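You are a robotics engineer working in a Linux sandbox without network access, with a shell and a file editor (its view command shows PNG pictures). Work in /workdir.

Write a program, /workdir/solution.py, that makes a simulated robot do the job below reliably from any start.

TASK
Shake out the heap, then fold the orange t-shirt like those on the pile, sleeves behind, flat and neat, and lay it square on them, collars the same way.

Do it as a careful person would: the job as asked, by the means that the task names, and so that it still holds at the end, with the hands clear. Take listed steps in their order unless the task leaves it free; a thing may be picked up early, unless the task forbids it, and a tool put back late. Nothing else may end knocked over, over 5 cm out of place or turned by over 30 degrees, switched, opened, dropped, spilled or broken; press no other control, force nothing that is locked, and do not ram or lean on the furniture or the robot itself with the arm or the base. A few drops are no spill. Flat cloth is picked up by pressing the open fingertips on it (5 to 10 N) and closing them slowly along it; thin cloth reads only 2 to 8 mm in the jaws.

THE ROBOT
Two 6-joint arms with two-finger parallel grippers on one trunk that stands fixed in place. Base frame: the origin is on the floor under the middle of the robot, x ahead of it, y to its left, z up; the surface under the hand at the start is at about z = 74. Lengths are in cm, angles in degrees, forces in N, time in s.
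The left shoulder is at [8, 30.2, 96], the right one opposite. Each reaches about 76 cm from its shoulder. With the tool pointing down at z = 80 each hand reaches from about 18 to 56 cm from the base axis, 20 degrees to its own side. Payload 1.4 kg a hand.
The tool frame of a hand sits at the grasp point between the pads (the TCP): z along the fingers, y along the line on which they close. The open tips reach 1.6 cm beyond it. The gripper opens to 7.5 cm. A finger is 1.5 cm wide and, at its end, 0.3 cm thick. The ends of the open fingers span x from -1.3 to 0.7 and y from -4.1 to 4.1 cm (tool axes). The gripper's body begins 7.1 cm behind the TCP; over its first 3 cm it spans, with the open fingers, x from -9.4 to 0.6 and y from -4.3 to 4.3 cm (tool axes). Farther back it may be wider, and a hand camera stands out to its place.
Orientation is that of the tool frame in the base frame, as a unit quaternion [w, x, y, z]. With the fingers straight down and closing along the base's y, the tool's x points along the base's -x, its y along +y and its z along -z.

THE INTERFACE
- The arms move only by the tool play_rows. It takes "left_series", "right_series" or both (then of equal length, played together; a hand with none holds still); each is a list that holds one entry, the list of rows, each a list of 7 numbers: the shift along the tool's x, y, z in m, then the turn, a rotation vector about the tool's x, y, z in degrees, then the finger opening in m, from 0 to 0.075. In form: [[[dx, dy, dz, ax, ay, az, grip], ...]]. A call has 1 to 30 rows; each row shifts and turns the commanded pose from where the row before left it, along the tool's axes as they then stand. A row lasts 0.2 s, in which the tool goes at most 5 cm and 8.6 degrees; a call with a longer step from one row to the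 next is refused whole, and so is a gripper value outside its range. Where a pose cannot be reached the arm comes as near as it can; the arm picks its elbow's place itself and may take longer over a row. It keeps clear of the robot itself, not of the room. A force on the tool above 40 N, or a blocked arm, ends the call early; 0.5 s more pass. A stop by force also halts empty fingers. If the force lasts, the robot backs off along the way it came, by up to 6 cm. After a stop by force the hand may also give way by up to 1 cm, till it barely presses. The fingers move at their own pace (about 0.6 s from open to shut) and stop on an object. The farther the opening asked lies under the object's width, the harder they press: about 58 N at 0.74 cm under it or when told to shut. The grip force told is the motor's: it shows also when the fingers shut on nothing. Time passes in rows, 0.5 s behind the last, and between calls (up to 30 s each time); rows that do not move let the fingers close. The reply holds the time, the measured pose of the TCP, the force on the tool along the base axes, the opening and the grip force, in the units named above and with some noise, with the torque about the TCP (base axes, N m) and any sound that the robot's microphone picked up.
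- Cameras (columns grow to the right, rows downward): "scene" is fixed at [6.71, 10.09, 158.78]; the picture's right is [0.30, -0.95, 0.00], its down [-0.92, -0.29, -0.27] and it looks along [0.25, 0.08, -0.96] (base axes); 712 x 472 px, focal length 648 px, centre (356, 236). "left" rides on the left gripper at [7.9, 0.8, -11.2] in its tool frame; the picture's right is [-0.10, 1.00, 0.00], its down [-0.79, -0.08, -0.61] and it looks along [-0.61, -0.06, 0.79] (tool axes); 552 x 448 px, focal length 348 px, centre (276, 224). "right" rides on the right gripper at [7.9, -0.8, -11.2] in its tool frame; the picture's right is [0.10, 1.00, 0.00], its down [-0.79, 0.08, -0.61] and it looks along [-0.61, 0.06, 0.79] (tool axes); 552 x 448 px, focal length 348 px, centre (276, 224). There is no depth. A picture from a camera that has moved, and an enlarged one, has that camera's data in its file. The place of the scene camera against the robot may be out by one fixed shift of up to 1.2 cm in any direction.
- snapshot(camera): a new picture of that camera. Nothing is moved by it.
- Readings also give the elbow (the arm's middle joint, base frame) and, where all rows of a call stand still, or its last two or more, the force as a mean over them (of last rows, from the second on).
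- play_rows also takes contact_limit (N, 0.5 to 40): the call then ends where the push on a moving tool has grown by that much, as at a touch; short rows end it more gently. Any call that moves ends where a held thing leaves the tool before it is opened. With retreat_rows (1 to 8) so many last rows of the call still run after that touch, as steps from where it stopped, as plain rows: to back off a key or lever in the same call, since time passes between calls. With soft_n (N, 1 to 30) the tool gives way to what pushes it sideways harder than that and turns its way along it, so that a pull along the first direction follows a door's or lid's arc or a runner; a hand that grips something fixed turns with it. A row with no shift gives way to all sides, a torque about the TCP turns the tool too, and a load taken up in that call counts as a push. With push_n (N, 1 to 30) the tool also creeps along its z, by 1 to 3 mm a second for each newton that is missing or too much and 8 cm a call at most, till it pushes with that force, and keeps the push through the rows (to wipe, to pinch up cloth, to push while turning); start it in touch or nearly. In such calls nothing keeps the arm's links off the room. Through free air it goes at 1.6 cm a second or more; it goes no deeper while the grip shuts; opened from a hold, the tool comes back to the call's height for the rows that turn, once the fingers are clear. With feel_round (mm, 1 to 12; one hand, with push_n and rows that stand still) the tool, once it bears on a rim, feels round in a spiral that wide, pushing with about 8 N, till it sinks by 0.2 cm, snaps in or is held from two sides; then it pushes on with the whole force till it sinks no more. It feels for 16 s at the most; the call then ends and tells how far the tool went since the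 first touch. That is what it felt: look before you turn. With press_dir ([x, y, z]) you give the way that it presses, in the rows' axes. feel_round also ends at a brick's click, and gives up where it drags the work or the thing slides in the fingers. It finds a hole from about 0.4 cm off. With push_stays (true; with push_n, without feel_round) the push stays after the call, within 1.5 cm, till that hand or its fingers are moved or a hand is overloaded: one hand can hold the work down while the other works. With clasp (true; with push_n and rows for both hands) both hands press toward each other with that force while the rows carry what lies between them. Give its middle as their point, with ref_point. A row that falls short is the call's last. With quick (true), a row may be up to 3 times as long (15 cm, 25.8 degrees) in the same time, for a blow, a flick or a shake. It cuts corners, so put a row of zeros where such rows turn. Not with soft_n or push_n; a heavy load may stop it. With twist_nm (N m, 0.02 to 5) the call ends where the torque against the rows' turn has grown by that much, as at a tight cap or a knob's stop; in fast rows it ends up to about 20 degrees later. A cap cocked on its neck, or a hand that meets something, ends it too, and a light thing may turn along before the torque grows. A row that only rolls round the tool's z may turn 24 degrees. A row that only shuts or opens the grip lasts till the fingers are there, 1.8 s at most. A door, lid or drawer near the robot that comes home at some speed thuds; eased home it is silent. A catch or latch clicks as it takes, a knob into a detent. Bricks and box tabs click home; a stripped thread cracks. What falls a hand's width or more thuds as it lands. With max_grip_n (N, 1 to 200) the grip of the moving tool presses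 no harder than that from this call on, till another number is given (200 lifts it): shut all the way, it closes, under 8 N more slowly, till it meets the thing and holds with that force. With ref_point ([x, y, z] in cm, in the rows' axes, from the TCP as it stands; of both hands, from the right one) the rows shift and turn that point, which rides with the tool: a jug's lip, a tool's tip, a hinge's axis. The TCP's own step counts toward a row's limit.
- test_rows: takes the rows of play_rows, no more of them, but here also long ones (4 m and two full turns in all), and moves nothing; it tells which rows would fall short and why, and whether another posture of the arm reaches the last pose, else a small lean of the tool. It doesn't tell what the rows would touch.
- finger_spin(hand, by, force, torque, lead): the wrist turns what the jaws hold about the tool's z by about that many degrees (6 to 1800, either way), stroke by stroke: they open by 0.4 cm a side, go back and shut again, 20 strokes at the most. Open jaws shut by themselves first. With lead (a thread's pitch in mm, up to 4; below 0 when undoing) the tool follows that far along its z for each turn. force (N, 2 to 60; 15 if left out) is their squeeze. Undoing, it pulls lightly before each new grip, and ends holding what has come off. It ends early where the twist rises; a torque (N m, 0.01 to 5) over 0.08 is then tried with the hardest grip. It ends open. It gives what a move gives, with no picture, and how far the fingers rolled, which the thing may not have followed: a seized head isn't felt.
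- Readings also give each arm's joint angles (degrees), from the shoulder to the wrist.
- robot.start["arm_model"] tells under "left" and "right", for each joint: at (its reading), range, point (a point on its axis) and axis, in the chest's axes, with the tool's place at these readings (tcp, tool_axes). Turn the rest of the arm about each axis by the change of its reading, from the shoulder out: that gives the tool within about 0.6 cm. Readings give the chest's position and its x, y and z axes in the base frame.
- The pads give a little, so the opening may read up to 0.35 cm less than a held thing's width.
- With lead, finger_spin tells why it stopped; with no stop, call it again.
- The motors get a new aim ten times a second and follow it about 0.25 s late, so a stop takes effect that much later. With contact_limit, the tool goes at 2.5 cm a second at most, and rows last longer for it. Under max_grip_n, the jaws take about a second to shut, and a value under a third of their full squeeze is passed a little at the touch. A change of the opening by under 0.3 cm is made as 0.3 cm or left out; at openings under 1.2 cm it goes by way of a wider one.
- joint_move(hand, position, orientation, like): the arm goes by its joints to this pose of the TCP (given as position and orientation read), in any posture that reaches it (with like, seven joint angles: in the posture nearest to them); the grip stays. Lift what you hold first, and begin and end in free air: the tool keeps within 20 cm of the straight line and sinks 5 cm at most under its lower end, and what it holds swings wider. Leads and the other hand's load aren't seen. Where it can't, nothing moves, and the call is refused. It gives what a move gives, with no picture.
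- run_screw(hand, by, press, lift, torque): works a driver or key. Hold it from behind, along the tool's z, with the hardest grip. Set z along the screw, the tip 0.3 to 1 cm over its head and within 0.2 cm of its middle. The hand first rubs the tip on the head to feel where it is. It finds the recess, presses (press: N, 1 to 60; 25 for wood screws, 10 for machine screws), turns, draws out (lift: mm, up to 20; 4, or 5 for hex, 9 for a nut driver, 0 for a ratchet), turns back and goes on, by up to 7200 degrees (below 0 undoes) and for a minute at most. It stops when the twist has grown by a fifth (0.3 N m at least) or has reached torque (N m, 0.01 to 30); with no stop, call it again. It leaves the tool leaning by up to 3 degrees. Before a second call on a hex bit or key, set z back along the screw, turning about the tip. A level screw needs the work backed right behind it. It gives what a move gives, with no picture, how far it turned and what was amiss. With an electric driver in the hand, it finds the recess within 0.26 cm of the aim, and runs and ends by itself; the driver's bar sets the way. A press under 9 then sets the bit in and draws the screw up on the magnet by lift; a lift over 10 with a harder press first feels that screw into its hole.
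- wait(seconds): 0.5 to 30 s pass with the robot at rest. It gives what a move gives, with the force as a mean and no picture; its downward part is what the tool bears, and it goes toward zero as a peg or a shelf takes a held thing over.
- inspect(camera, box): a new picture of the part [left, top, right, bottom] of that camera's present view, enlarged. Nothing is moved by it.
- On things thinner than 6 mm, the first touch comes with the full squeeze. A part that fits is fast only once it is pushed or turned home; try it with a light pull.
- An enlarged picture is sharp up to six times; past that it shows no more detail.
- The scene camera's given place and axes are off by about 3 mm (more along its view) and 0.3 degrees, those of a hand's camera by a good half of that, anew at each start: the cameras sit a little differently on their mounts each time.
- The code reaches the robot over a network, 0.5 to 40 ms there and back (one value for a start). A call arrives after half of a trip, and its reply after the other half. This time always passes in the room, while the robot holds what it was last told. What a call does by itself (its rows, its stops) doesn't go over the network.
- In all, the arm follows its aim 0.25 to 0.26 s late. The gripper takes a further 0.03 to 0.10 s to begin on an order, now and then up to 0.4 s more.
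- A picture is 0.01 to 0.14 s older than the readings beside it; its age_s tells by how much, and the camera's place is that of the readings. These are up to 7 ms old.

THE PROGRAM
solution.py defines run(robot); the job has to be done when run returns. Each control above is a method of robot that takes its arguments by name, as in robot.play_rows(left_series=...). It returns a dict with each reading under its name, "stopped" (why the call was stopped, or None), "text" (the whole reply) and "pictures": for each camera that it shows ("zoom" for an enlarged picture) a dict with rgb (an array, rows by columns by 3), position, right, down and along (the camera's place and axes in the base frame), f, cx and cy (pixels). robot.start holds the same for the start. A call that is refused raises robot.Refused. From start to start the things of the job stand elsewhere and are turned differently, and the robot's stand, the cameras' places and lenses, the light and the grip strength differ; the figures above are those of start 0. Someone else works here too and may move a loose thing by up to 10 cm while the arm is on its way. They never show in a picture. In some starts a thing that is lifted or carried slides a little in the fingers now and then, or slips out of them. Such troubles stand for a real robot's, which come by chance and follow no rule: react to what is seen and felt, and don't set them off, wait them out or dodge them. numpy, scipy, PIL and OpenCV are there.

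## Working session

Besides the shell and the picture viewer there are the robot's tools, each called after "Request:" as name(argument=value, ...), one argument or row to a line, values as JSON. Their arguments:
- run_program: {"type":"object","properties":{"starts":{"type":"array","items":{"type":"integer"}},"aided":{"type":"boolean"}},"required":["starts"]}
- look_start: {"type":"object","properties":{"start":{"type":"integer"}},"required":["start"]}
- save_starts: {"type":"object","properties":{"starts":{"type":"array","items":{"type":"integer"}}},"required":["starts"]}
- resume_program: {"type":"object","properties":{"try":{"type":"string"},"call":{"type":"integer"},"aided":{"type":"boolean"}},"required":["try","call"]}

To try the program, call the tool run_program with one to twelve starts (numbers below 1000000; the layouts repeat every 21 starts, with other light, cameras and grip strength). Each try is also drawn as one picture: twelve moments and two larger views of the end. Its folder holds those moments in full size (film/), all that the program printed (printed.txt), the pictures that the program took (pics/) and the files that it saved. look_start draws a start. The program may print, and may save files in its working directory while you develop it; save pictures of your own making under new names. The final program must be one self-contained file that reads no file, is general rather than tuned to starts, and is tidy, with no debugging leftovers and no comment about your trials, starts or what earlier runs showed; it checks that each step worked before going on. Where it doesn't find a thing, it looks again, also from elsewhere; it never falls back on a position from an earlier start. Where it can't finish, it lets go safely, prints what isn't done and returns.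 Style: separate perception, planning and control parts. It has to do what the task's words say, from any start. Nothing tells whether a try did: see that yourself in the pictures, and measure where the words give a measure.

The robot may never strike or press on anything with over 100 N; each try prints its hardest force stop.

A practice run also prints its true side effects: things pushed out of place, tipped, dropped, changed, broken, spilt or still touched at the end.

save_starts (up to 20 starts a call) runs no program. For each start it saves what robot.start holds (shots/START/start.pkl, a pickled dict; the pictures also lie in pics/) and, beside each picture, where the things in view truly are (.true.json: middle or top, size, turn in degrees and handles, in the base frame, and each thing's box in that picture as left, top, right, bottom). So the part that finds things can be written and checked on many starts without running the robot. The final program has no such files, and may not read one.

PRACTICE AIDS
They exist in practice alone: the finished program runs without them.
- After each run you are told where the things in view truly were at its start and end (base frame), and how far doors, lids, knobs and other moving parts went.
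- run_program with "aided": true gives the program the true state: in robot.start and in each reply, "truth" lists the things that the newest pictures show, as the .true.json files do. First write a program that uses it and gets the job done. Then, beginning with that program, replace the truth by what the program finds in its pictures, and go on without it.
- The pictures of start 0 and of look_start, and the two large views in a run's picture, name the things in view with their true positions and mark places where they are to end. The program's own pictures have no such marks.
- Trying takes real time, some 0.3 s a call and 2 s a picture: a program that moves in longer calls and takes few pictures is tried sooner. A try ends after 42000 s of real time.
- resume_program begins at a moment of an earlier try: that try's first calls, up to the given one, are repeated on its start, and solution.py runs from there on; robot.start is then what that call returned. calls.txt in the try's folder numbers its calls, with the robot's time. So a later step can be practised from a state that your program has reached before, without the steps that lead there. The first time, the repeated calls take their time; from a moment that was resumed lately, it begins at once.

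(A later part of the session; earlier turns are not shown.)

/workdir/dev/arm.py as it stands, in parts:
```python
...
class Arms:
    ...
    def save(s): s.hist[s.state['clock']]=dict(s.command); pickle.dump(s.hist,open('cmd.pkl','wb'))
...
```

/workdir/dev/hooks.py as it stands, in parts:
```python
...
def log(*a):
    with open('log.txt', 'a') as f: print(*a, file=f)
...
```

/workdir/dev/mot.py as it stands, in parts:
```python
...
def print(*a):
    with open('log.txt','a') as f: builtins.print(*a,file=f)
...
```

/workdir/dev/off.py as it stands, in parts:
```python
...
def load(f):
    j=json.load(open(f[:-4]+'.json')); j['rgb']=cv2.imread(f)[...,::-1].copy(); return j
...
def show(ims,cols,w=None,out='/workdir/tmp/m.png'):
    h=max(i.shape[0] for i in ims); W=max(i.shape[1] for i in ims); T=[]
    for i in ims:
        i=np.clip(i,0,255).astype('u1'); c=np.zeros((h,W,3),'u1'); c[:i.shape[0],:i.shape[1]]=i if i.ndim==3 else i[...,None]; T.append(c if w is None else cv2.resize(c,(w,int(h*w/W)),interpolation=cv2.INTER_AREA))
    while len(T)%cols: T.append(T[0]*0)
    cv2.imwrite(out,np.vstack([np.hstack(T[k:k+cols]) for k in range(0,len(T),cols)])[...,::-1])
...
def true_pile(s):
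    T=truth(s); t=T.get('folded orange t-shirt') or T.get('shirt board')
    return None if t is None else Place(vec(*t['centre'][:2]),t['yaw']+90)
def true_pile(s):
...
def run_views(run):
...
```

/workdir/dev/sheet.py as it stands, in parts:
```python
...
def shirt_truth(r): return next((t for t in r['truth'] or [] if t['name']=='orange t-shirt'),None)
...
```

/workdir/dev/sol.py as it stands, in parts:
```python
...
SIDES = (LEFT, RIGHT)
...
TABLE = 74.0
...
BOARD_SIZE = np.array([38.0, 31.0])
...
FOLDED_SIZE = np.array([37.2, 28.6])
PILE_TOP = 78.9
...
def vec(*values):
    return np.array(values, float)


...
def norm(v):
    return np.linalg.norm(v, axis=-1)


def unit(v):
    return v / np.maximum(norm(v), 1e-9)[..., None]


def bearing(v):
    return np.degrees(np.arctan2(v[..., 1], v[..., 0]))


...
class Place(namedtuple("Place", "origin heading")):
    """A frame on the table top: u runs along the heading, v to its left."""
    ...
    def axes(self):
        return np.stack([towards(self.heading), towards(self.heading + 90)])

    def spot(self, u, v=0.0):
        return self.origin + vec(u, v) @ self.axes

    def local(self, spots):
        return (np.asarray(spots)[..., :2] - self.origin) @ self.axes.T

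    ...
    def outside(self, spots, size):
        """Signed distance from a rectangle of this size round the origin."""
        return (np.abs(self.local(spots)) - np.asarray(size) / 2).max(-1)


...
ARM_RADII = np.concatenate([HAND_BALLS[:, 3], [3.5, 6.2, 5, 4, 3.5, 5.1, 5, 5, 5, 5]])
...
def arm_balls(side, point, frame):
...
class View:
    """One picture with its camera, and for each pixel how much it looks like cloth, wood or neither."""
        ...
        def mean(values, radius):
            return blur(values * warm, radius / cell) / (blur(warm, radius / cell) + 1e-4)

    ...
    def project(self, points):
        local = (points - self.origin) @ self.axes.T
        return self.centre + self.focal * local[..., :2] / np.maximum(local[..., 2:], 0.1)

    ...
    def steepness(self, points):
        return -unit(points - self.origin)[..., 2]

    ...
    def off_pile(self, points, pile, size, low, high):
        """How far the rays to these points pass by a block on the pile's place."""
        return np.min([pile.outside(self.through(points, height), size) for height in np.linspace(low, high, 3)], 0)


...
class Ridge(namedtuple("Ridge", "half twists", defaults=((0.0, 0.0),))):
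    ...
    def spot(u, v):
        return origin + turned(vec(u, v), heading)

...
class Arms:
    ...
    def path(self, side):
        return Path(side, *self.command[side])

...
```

View /workdir/tmp/m.png

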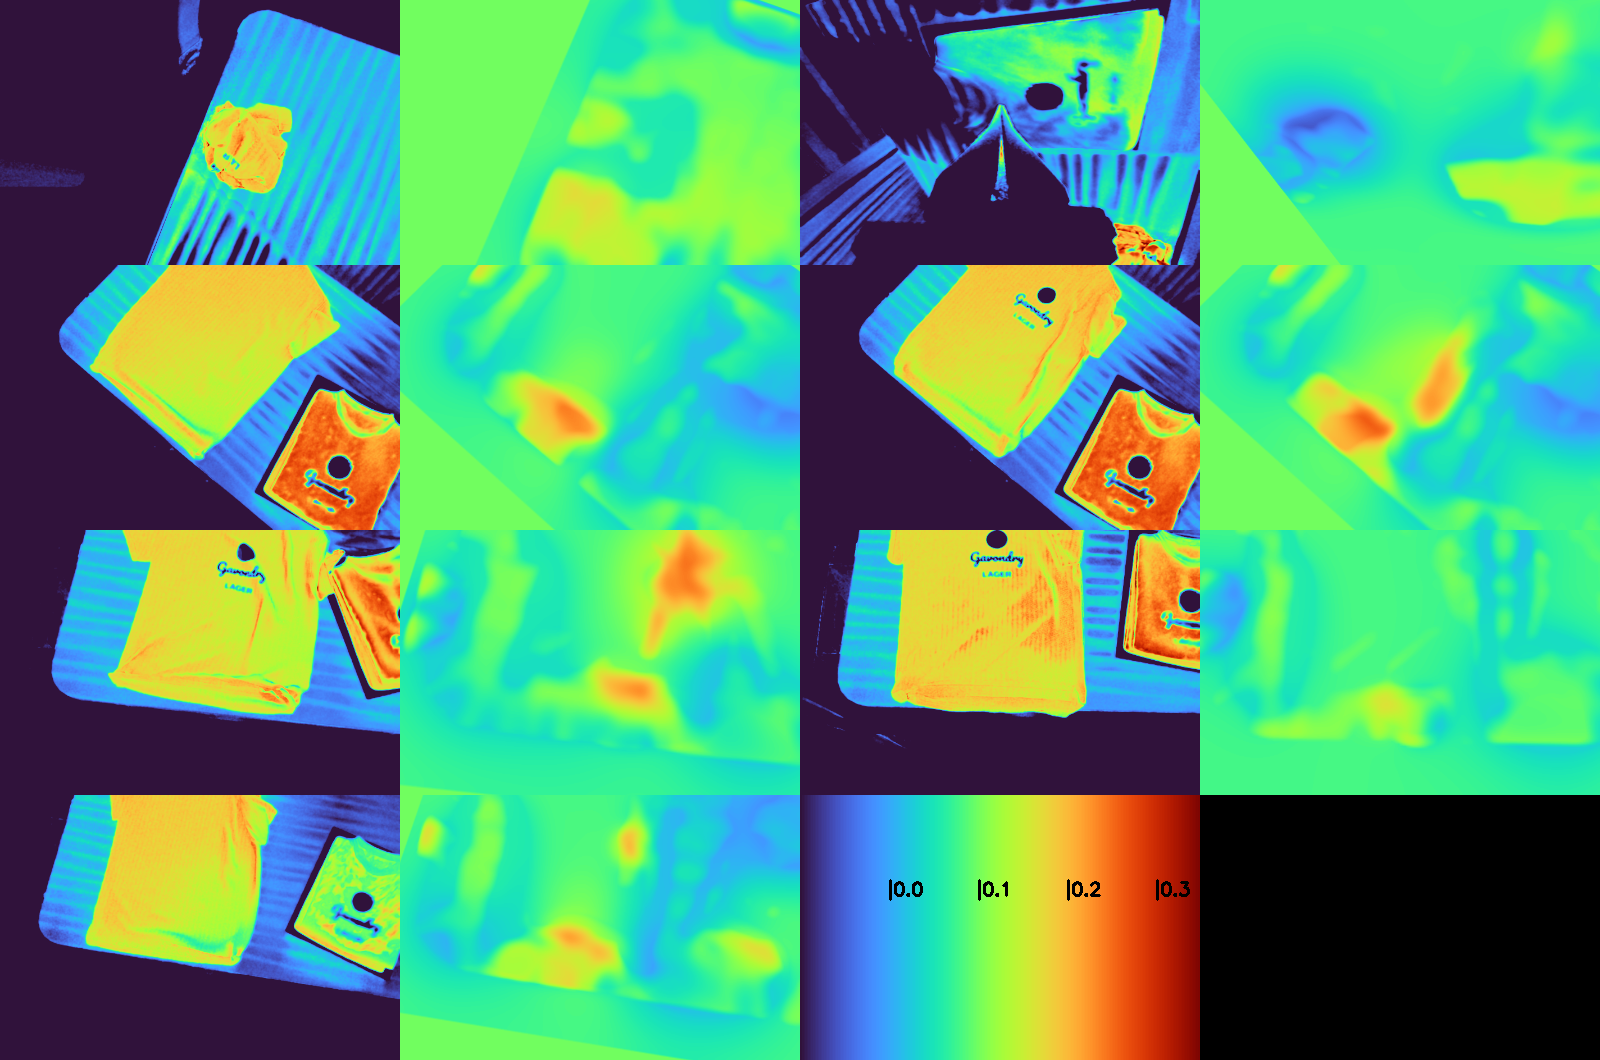

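```bash
cd /workdir && sed -n 1,40p dev/off.py && for r in 038 041 042; do ls runs/${r}_start*/pics/*.png | wc -l; done; ls shots | tr '\n' ' '; df -h . | tail -1; python3 - <<'E'
import pickle,glob
R=pickle.load(open(glob.glob('/workdir/runs/038_start48/views.pkl')[0],'rb')); print(R[3].keys() if isinstance(R,list) else type(R))
E
```

```text
import sys,json,glob,pickle,os,time; sys.path.insert(0,'/workdir/dev')
from sol import *
np.set_printoptions(suppress=True,precision=1,linewidth=200)
CAM={LEFT:(vec(7.9,.8,-11.2),np.array([[-.1,.995,0],[-.79,-.08,-.61],[-.61,-.06,.79]])),RIGHT:(vec(7.9,-.8,-11.2),np.array([[.1,.995,0],[-.79,.08,-.61],[-.61,.06,.79]]))}
def load(f):
    j=json.load(open(f[:-4]+'.json')); j['rgb']=cv2.imread(f)[...,::-1].copy(); return j
def view(f,gap=0.0,side=None,wood=None):
    p=load(f); side=side or next((a for a in SIDES if f.endswith(a+'.png')),None)
    if side is None: return View(p,None,wood)
    A=np.array([p['right'],p['down'],p['along']]); U,_,V=np.linalg.svd(A.T@CAM[side][1]); F=U@V
    return View(p,(vec(*p['position'])-F@CAM[side][0],F,gap),wood)
def paint(v):
    c=v.cloth[...,None]*vec(255,80,0)+v.wood[...,None]*vec(60,160,60)+v.grey[...,None]*vec(110,110,130)+v.ink[...,None]*vec(-100,140,120)
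    return np.clip(c,0,255).astype('u1')
def show(ims,cols,w=None,out='/workdir/tmp/m.png'):
    h=max(i.shape[0] for i in ims); W=max(i.shape[1] for i in ims); T=[]
    for i in ims:
        i=np.clip(i,0,255).astype('u1'); c=np.zeros((h,W,3),'u1'); c[:i.shape[0],:i.shape[1]]=i if i.ndim==3 else i[...,None]; T.append(c if w is None else cv2.resize(c,(w,int(h*w/W)),interpolation=cv2.INTER_AREA))
    while len(T)%cols: T.append(T[0]*0)
    cv2.imwrite(out,np.vstack([np.hstack(T[k:k+cols]) for k in range(0,len(T),cols)])[...,::-1])
def truth(s):
    "things by name for a layout"
    out={}
    for k in (s,s%21,s%21+21):
        for f in sorted(glob.glob(f'/workdir/shots/{k}/pics/*.true.json')):
            for t in json.load(open(f))['things']:
                n=t['name']+(' low' if t['name'].startswith('folded') and t['centre'][2]<77 else ''); out.setdefault(n,t)
    return out
def true_pile(s):
    T=truth(s); t=T.get('folded orange t-shirt') or T.get('shirt board')
    return None if t is None else Place(vec(*t['centre'][:2]),t['yaw']+90)
def true_pile(s):
    T=truth(s); t=T.get('folded orange t-shirt') or T.get('shirt board')
    for f in [] if t else glob.glob('/workdir/runs/030_start*/data.pkl'):
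        if int(f.split('start')[1].split('/')[0])%21==s%21:
            for e in pickle.load(open(f,'rb')):
                if e[0]=='truth':
                    for x in e[2] or []:
                        if x['name'].startswith('folded') and x['centre'][2]>77: t=t or x
    return None if t is None else Place(vec(*t['centre'][:2]),t['yaw']+90)
256
326
639
0 1 10 11 12 13 14 15 16 17 18 19 2 20 21 22 23 24 25 26 27 28 29 3 30 31 32 33 34 35 36 37 38 39 4 5 6 7 8 9 /dev/vda        252G  3.3G   78G   5% /
dict_keys(['call', 'camera', 'zoom', 'who', 'hand', 'wood', 'truth', 'poses', 'state', 'pinches'])
```

```bash
cd /workdir && cat > dev/labels.py <<'E'
"label maps (1 soft cloth, 2 pile cloth, 3 wood) for the pictures of dev runs -> tmp/labels.pkl"
from sheet import *
def hit(v,z,step=1):
    h,w=v.free.shape; px=np.stack(np.meshgrid(np.arange(0,w,step),np.arange(0,h,step)),-1)
    rays=np.concatenate([(px-v.centre)/v.focal,np.ones(px.shape[:2]+(1,))],-1)@v.axes
    t=np.where(rays[...,2]<-.05,(z-v.origin[2])/np.minimum(rays[...,2],-.05),1e3)
    return v.origin+rays*t[...,None]
def poly_dist(P,pts):
    H=cv2.convexHull(np.float32(pts))[:,0]; d=np.full(P.shape[:2],-1e9); c=H.mean(0)
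    for a,b in zip(H,np.roll(H,-1,0)):
        n=unit(vec(b[1]-a[1],a[0]-b[0])); n=n*np.sign(n@(a-c)); d=np.maximum(d,(P[...,:2]-a)@n)
    return d
def label(r,v,pile,edge):
    t=shirt_truth(r); L=np.zeros(v.free.shape,'u1'); P=hit(v,74.3); m=1.0 if v.hand is None else 2.5
    ok=(v.steepness(P)>.5)&(cv2.erode(v.free,np.ones((15,15)))>.9)
    for s in SIDES:
        B=arm_balls(s,*r['poses'][s]); occ=np.zeros(L.shape,'u1')
        for k,(b,rad) in enumerate(zip(B,ARM_RADII)):
            d=(b-v.origin)@v.axes[2]
            if s==r['camera'] and k<11 or d<3: continue
            cv2.circle(occ,tuple(np.clip(v.project(b),-5e3,5e3).astype(int).tolist()),int(v.focal*(rad+4)/d),1,-1)
        ok&=occ==0
    if t and t['top_z']>90: return L
    off=v.off_pile(P,pile,BOARD_SIZE,TABLE,PILE_TOP+3)>m+1.5
    d=np.full(L.shape,99.)
    if t:
        pts=np.array(t['corners']+t['own_corners']+[t['neck']])[:,:2]
        d=np.minimum(poly_dist(P,pts),poly_dist(hit(v,t['top_z']),pts))
    L[ok&off&(d>3.5+m)&(P[...,0]>edge+m+1.5)&(P[...,0]<edge+66-m)&(P[...,1]<50-m)&(P[...,1]>-58+m)]=3
    Q=hit(v,PILE_TOP); u,w=np.moveaxis(pile.local(Q),-1,0)
    L[ok&(pile.outside(Q,FOLDED_SIZE)<-m-1)&(u<10)&~((np.abs(w)<8.5+m)&(u<1+m))&(d>5)]=2
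    if t and t['lies_open']>.44 and t['top_z']<81 and ('spread' in r['who'] or 'fold_across' in r['who'] or 'locate_top' in r['who'] or 'side_line' in r['who']):
        oc=np.array(t['own_corners'])[:,:2]; neck=vec(*t['neck'][:2]); flat=norm(oc[:2].mean(0)-neck)>45
        F=Place(neck,bearing(oc[:2].mean(0)-neck) if flat else 142.); u,w=np.moveaxis(F.local(P),-1,0)
        inside=poly_dist(P,np.vstack([oc[:2],F.spot(10,19),F.spot(10,-19)]))<-m+.5 if flat else (u>9+m)&(u<32-m)&(np.abs(w)<20-m)
        L[ok&inside&(d<-m)&off&~((np.abs(w)<9+m)&(u>13-m)&(u<33+m))]=1
    return L
if __name__=='__main__':
    out=pickle.load(open('/workdir/tmp/labels.pkl','rb')) if os.path.exists('/workdir/tmp/labels.pkl') else {}
    for pre in sys.argv[1:]:
        for d in sorted(glob.glob(f'/workdir/runs/{pre}_start*')):
            run=os.path.basename(d); s=int(run.split('start')[1])
            if s%21==12: continue
            R=run_views(run); pile=true_pile(s); edge=next((r['state']['job'].get('edge') for r in R if r['state']['job'].get('edge')),None)
            if not edge: continue
            for r in R:
                T=[x for x in r['truth'] or [] if x['name']=='shirt board' or x['name'].startswith('folded')]
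                if T: pile=Place(vec(*T[0]['centre'][:2]),T[0]['yaw']+90)
                if r['truth'] is None or r['wood'] is None: continue
                v=r['load'](); L=label(r,v,pile,edge)
                if (L>0).sum()>3000: out[r['file']]=dict(hand=r['hand'],wood=r['wood'],camera=r['camera'],zoom=r['zoom'],who=r['who'],run=run,call=r['call'],L=cv2.imencode('.png',L)[1])
    pickle.dump(out,open('/workdir/tmp/labels.pkl','wb')); print(len(out))
E
cd dev && time python3 labels.py 041 042 && cat > ../tmp/lv.py <<'E'
import sys; sys.path.insert(0,'/workdir/dev')
from off import *
D=pickle.load(open('/workdir/tmp/labels.pkl','rb')); K=list(D); rng=np.random.default_rng(1); ims=[]
for f in rng.choice(K,30,replace=False):
    im=load(f)['rgb']; L=cv2.imdecode(D[f]['L'],0)
    for k,c in ((1,(255,0,0)),(2,(255,0,255)),(3,(0,255,0))):
        cs,_=cv2.findContours(np.uint8(L==k),cv2.RETR_LIST,cv2.CHAIN_APPROX_SIMPLE); cv2.drawContours(im,cs,-1,c,3)
    ims.append(cv2.resize(im,(300,215)))
show(ims,6)
E
rm -f ../tmp/m.png; python3 ../tmp/lv.py
```

```text
679
real	2m51.518s
user	2m45.955s
sys	0m3.760s
```

View /workdir/tmp/m.png

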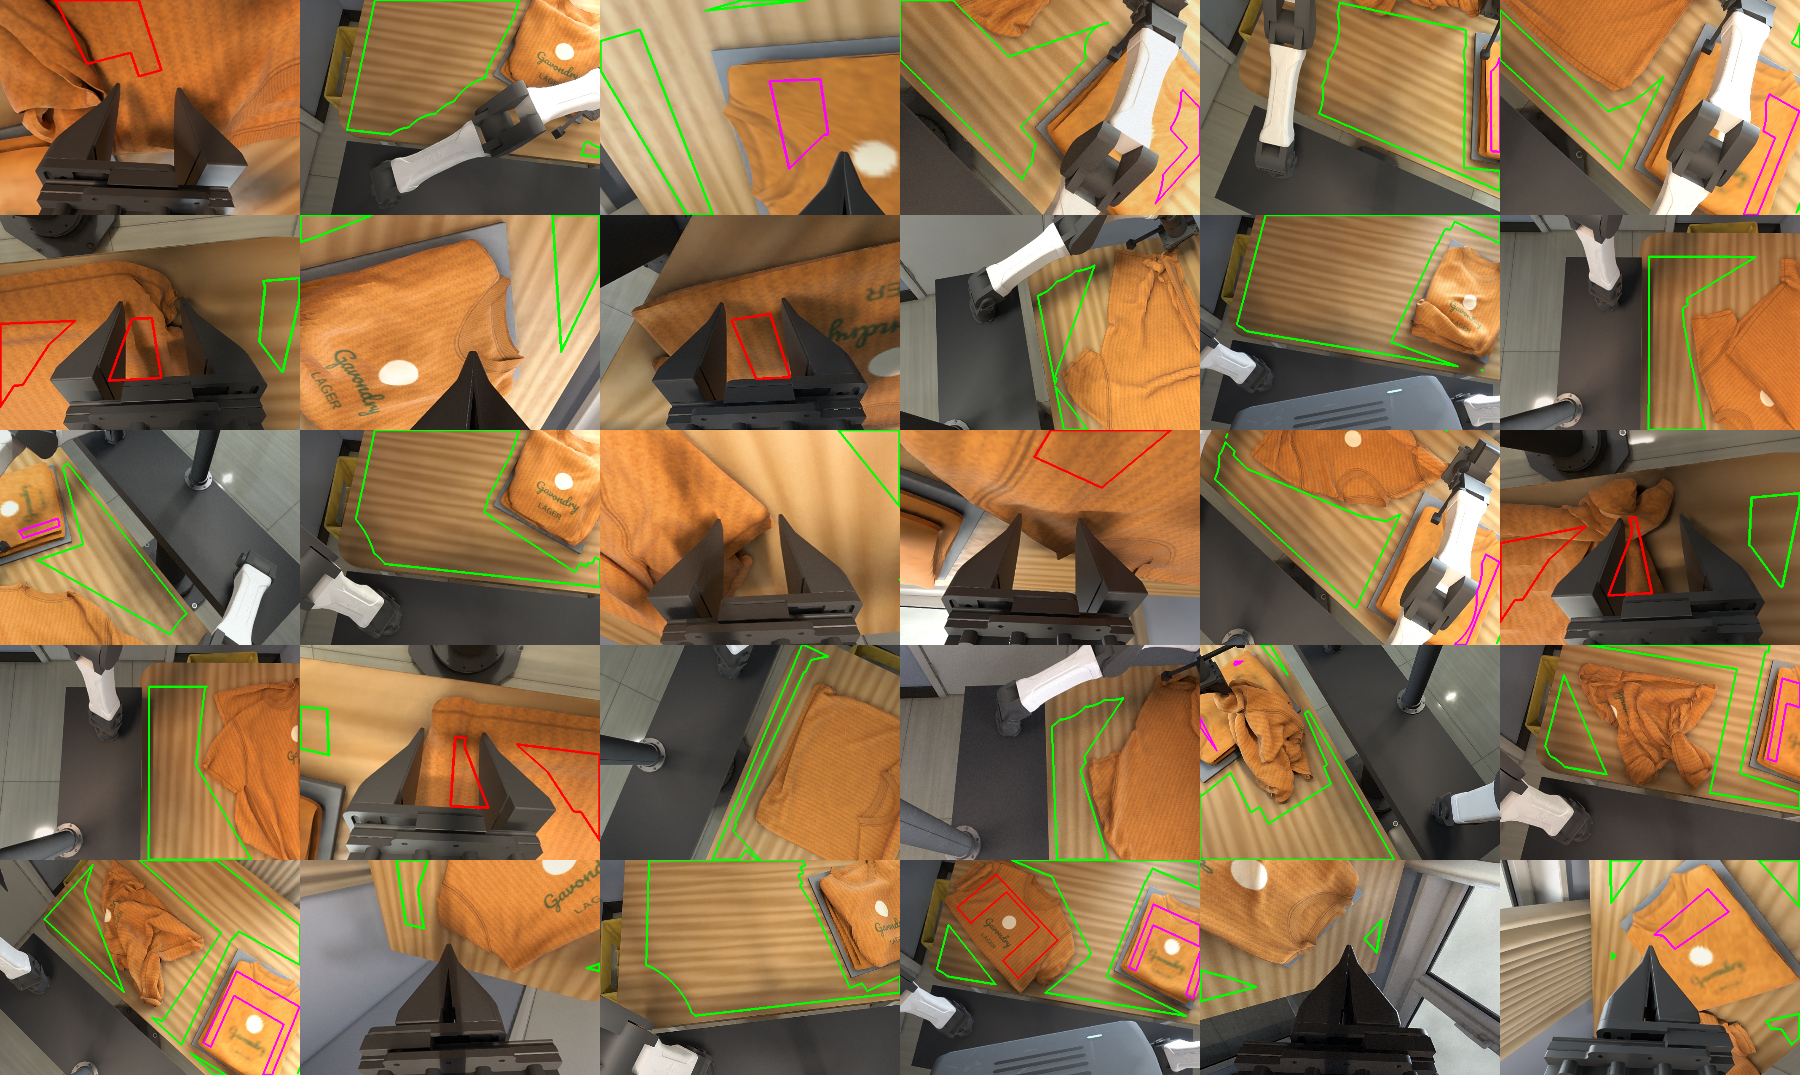

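```bash
cd /workdir && cat > dev/score.py <<'E'
"score the classifier on the labelled pictures"
from off import *
from multiprocessing import Pool
D=pickle.load(open('/workdir/tmp/labels.pkl','rb'))
def one(f):
    d=D[f]; v=View(load(f),d['hand'],d['wood']); L=cv2.imdecode(d['L'],0)
    return [((L==k).sum(),(bad[L==k]>.5).sum(),(good[L==k]>.5).sum()) for k,good,bad in ((1,v.cloth,v.wood+v.grey),(2,v.cloth,v.wood+v.grey),(3,v.wood,v.cloth))]
if __name__=='__main__':
    cv2.setNumThreads(1); K=list(D)[::int(sys.argv[1]) if sys.argv[1:] else 1]
    S=np.array(Pool(2).map(one,K),float); cam=np.array([D[f]['camera']=='scene' for f in K])
    for name,m in (('scene',cam),('hand',~cam)):
        for k,n in enumerate(('soft','pile','wood')):
            s=S[:,k]; ok=m&(s[:,0]>1500); bad=s[:,1]/np.maximum(s[:,0],1)*ok
            print(name,n,ok.sum(),'bad %.2f%% good %.1f%% pics>2%%: %d >10%%: %d'%(100*bad[ok].mean(),100*(s[ok,2]/s[ok,0]).mean(),(bad>.02).sum(),(bad>.1).sum()),
                  ' '.join('%s:%d=%d'%(D[K[i]]['run'].replace('_start','/'),D[K[i]]['call'],100*bad[i]) for i in bad.argsort()[::-1][:6]))
E
cd dev; time python3 score.py; cat > ../tmp/feat.py <<'E'
import sys; sys.path.insert(0,'/workdir/dev')
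from labels import *
D=pickle.load(open('/workdir/tmp/labels.pkl','rb')); rng=np.random.default_rng(0); out=[]
View._classify=lambda s,w:None
for n,(f,d) in enumerate(D.items()):
    v=View(load(f),d['hand'],d['wood']); L=cv2.imdecode(d['L'],0); P=hit(v,74.3); ray=unit(P-v.origin)
    for k in (1,2,3):
        i=np.flatnonzero(L==k)
        if len(i)<500: continue
        i=rng.choice(i,400); out.append(np.column_stack([v.rgb.reshape(-1,3)[i],np.tile([*d['wood'],d['camera']=='scene',k,n,int(d['run'].split('start')[1])],(400,1)),ray.reshape(-1,3)[i]]))
np.save('/workdir/tmp/feat.npy',np.vstack(out))
E
time python3 ../tmp/feat.py
```

```text
scene soft 54 bad 2.85% good 97.1% pics>2%: 14 >10%: 8 042/79:111=19 042/85:72=18 042/85:141=14 041/74:84=14 042/85:140=13 042/77:82=11
scene pile 281 bad 11.80% good 87.9% pics>2%: 94 >10%: 59 042/79:265=100 041/65:40=94 041/65:36=94 041/65:70=92 041/65:105=92 041/65:74=92
scene wood 450 bad 0.51% good 98.3% pics>2%: 14 >10%: 8 042/81:206=28 042/79:203=27 042/82:118=26 042/87:90=23 042/81:205=19 041/74:130=18
hand soft 52 bad 7.32% good 92.5% pics>2%: 25 >10%: 9 042/85:76=55 042/84:69=44 042/84:68=40 042/78:118=38 042/79:118=25 042/86:190=24
hand pile 71 bad 3.75% good 95.5% pics>2%: 10 >10%: 5 042/80:5=94 042/80:6=62 042/81:176=34 042/79:189=24 042/77:110=19 042/82:104=8
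hand wood 196 bad 0.19% good 88.0% pics>2%: 5 >10%: 2 042/87:214=12 042/87:224=11 041/68:8=3 042/84:161=2 042/81:176=2 042/87:140=1
real	0m18.277s
user	0m31.975s
sys	0m3.970s

real	0m22.165s
user	0m21.350s
sys	0m1.004s
```

```bash
cd /workdir && cat > tmp/plot.py <<'E'
import sys; sys.path.insert(0,'/workdir/dev')
from off import *
X=np.load('/workdir/tmp/feat.npy'); l=np.log(X[:,:3]+14); red=l[:,0]-l[:,1]-X[:,3]; yel=l[:,1]-l[:,2]-X[:,4]; lab=X[:,6]; sc=X[:,5]>0
ims=[]
def hist(x,y,xr,yr,m,title):
    im=np.zeros((300,400,3))
    for k,c in ((1,0),(2,2),(3,1)):
        s=m&(lab==k); H=np.histogram2d(y[s],x[s],(150,200),(yr,xr))[0][::-1]; im[...,c]=cv2.resize(np.clip(np.log1p(H)/3.5,0,1),(400,300))*255
    im=im.astype('u1').copy(); cv2.putText(im,title,(4,14),0,.45,(255,255,255),1)
    for t in np.arange(-.3,.8,.1):
        if yr[0]<t<yr[1]: yy=int((yr[1]-t)/(yr[1]-yr[0])*300); cv2.putText(im,'-%.1f'%t,(0,yy+3),0,.35,(255,255,255),1)
    return im
for m,n in ((sc,'scene'),(~sc,'hand')):
    ims+=[hist(X[:,1],red,(0,255),(-.25,.4),m,n+' reddish vs G'),hist(X[:,1],yel,(0,255),(-.35,.6),m,n+' yellowish vs G'),hist(X[:,1],X[:,0]/255*.65-.25,(0,255),(-.25,.4),m,'R vs G')]
    for a,b in ((30,90),(90,140),(140,170),(170,200),(200,230)):
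        ims.append(hist(yel,red,(-.35,.6),(-.25,.4),m&(X[:,1]>a)&(X[:,1]<b),f'{n} red vs yel G{a}-{b}'))
show(ims,4)
E
rm -f tmp/m.png; python3 tmp/plot.py
```

```text
(no output)
```

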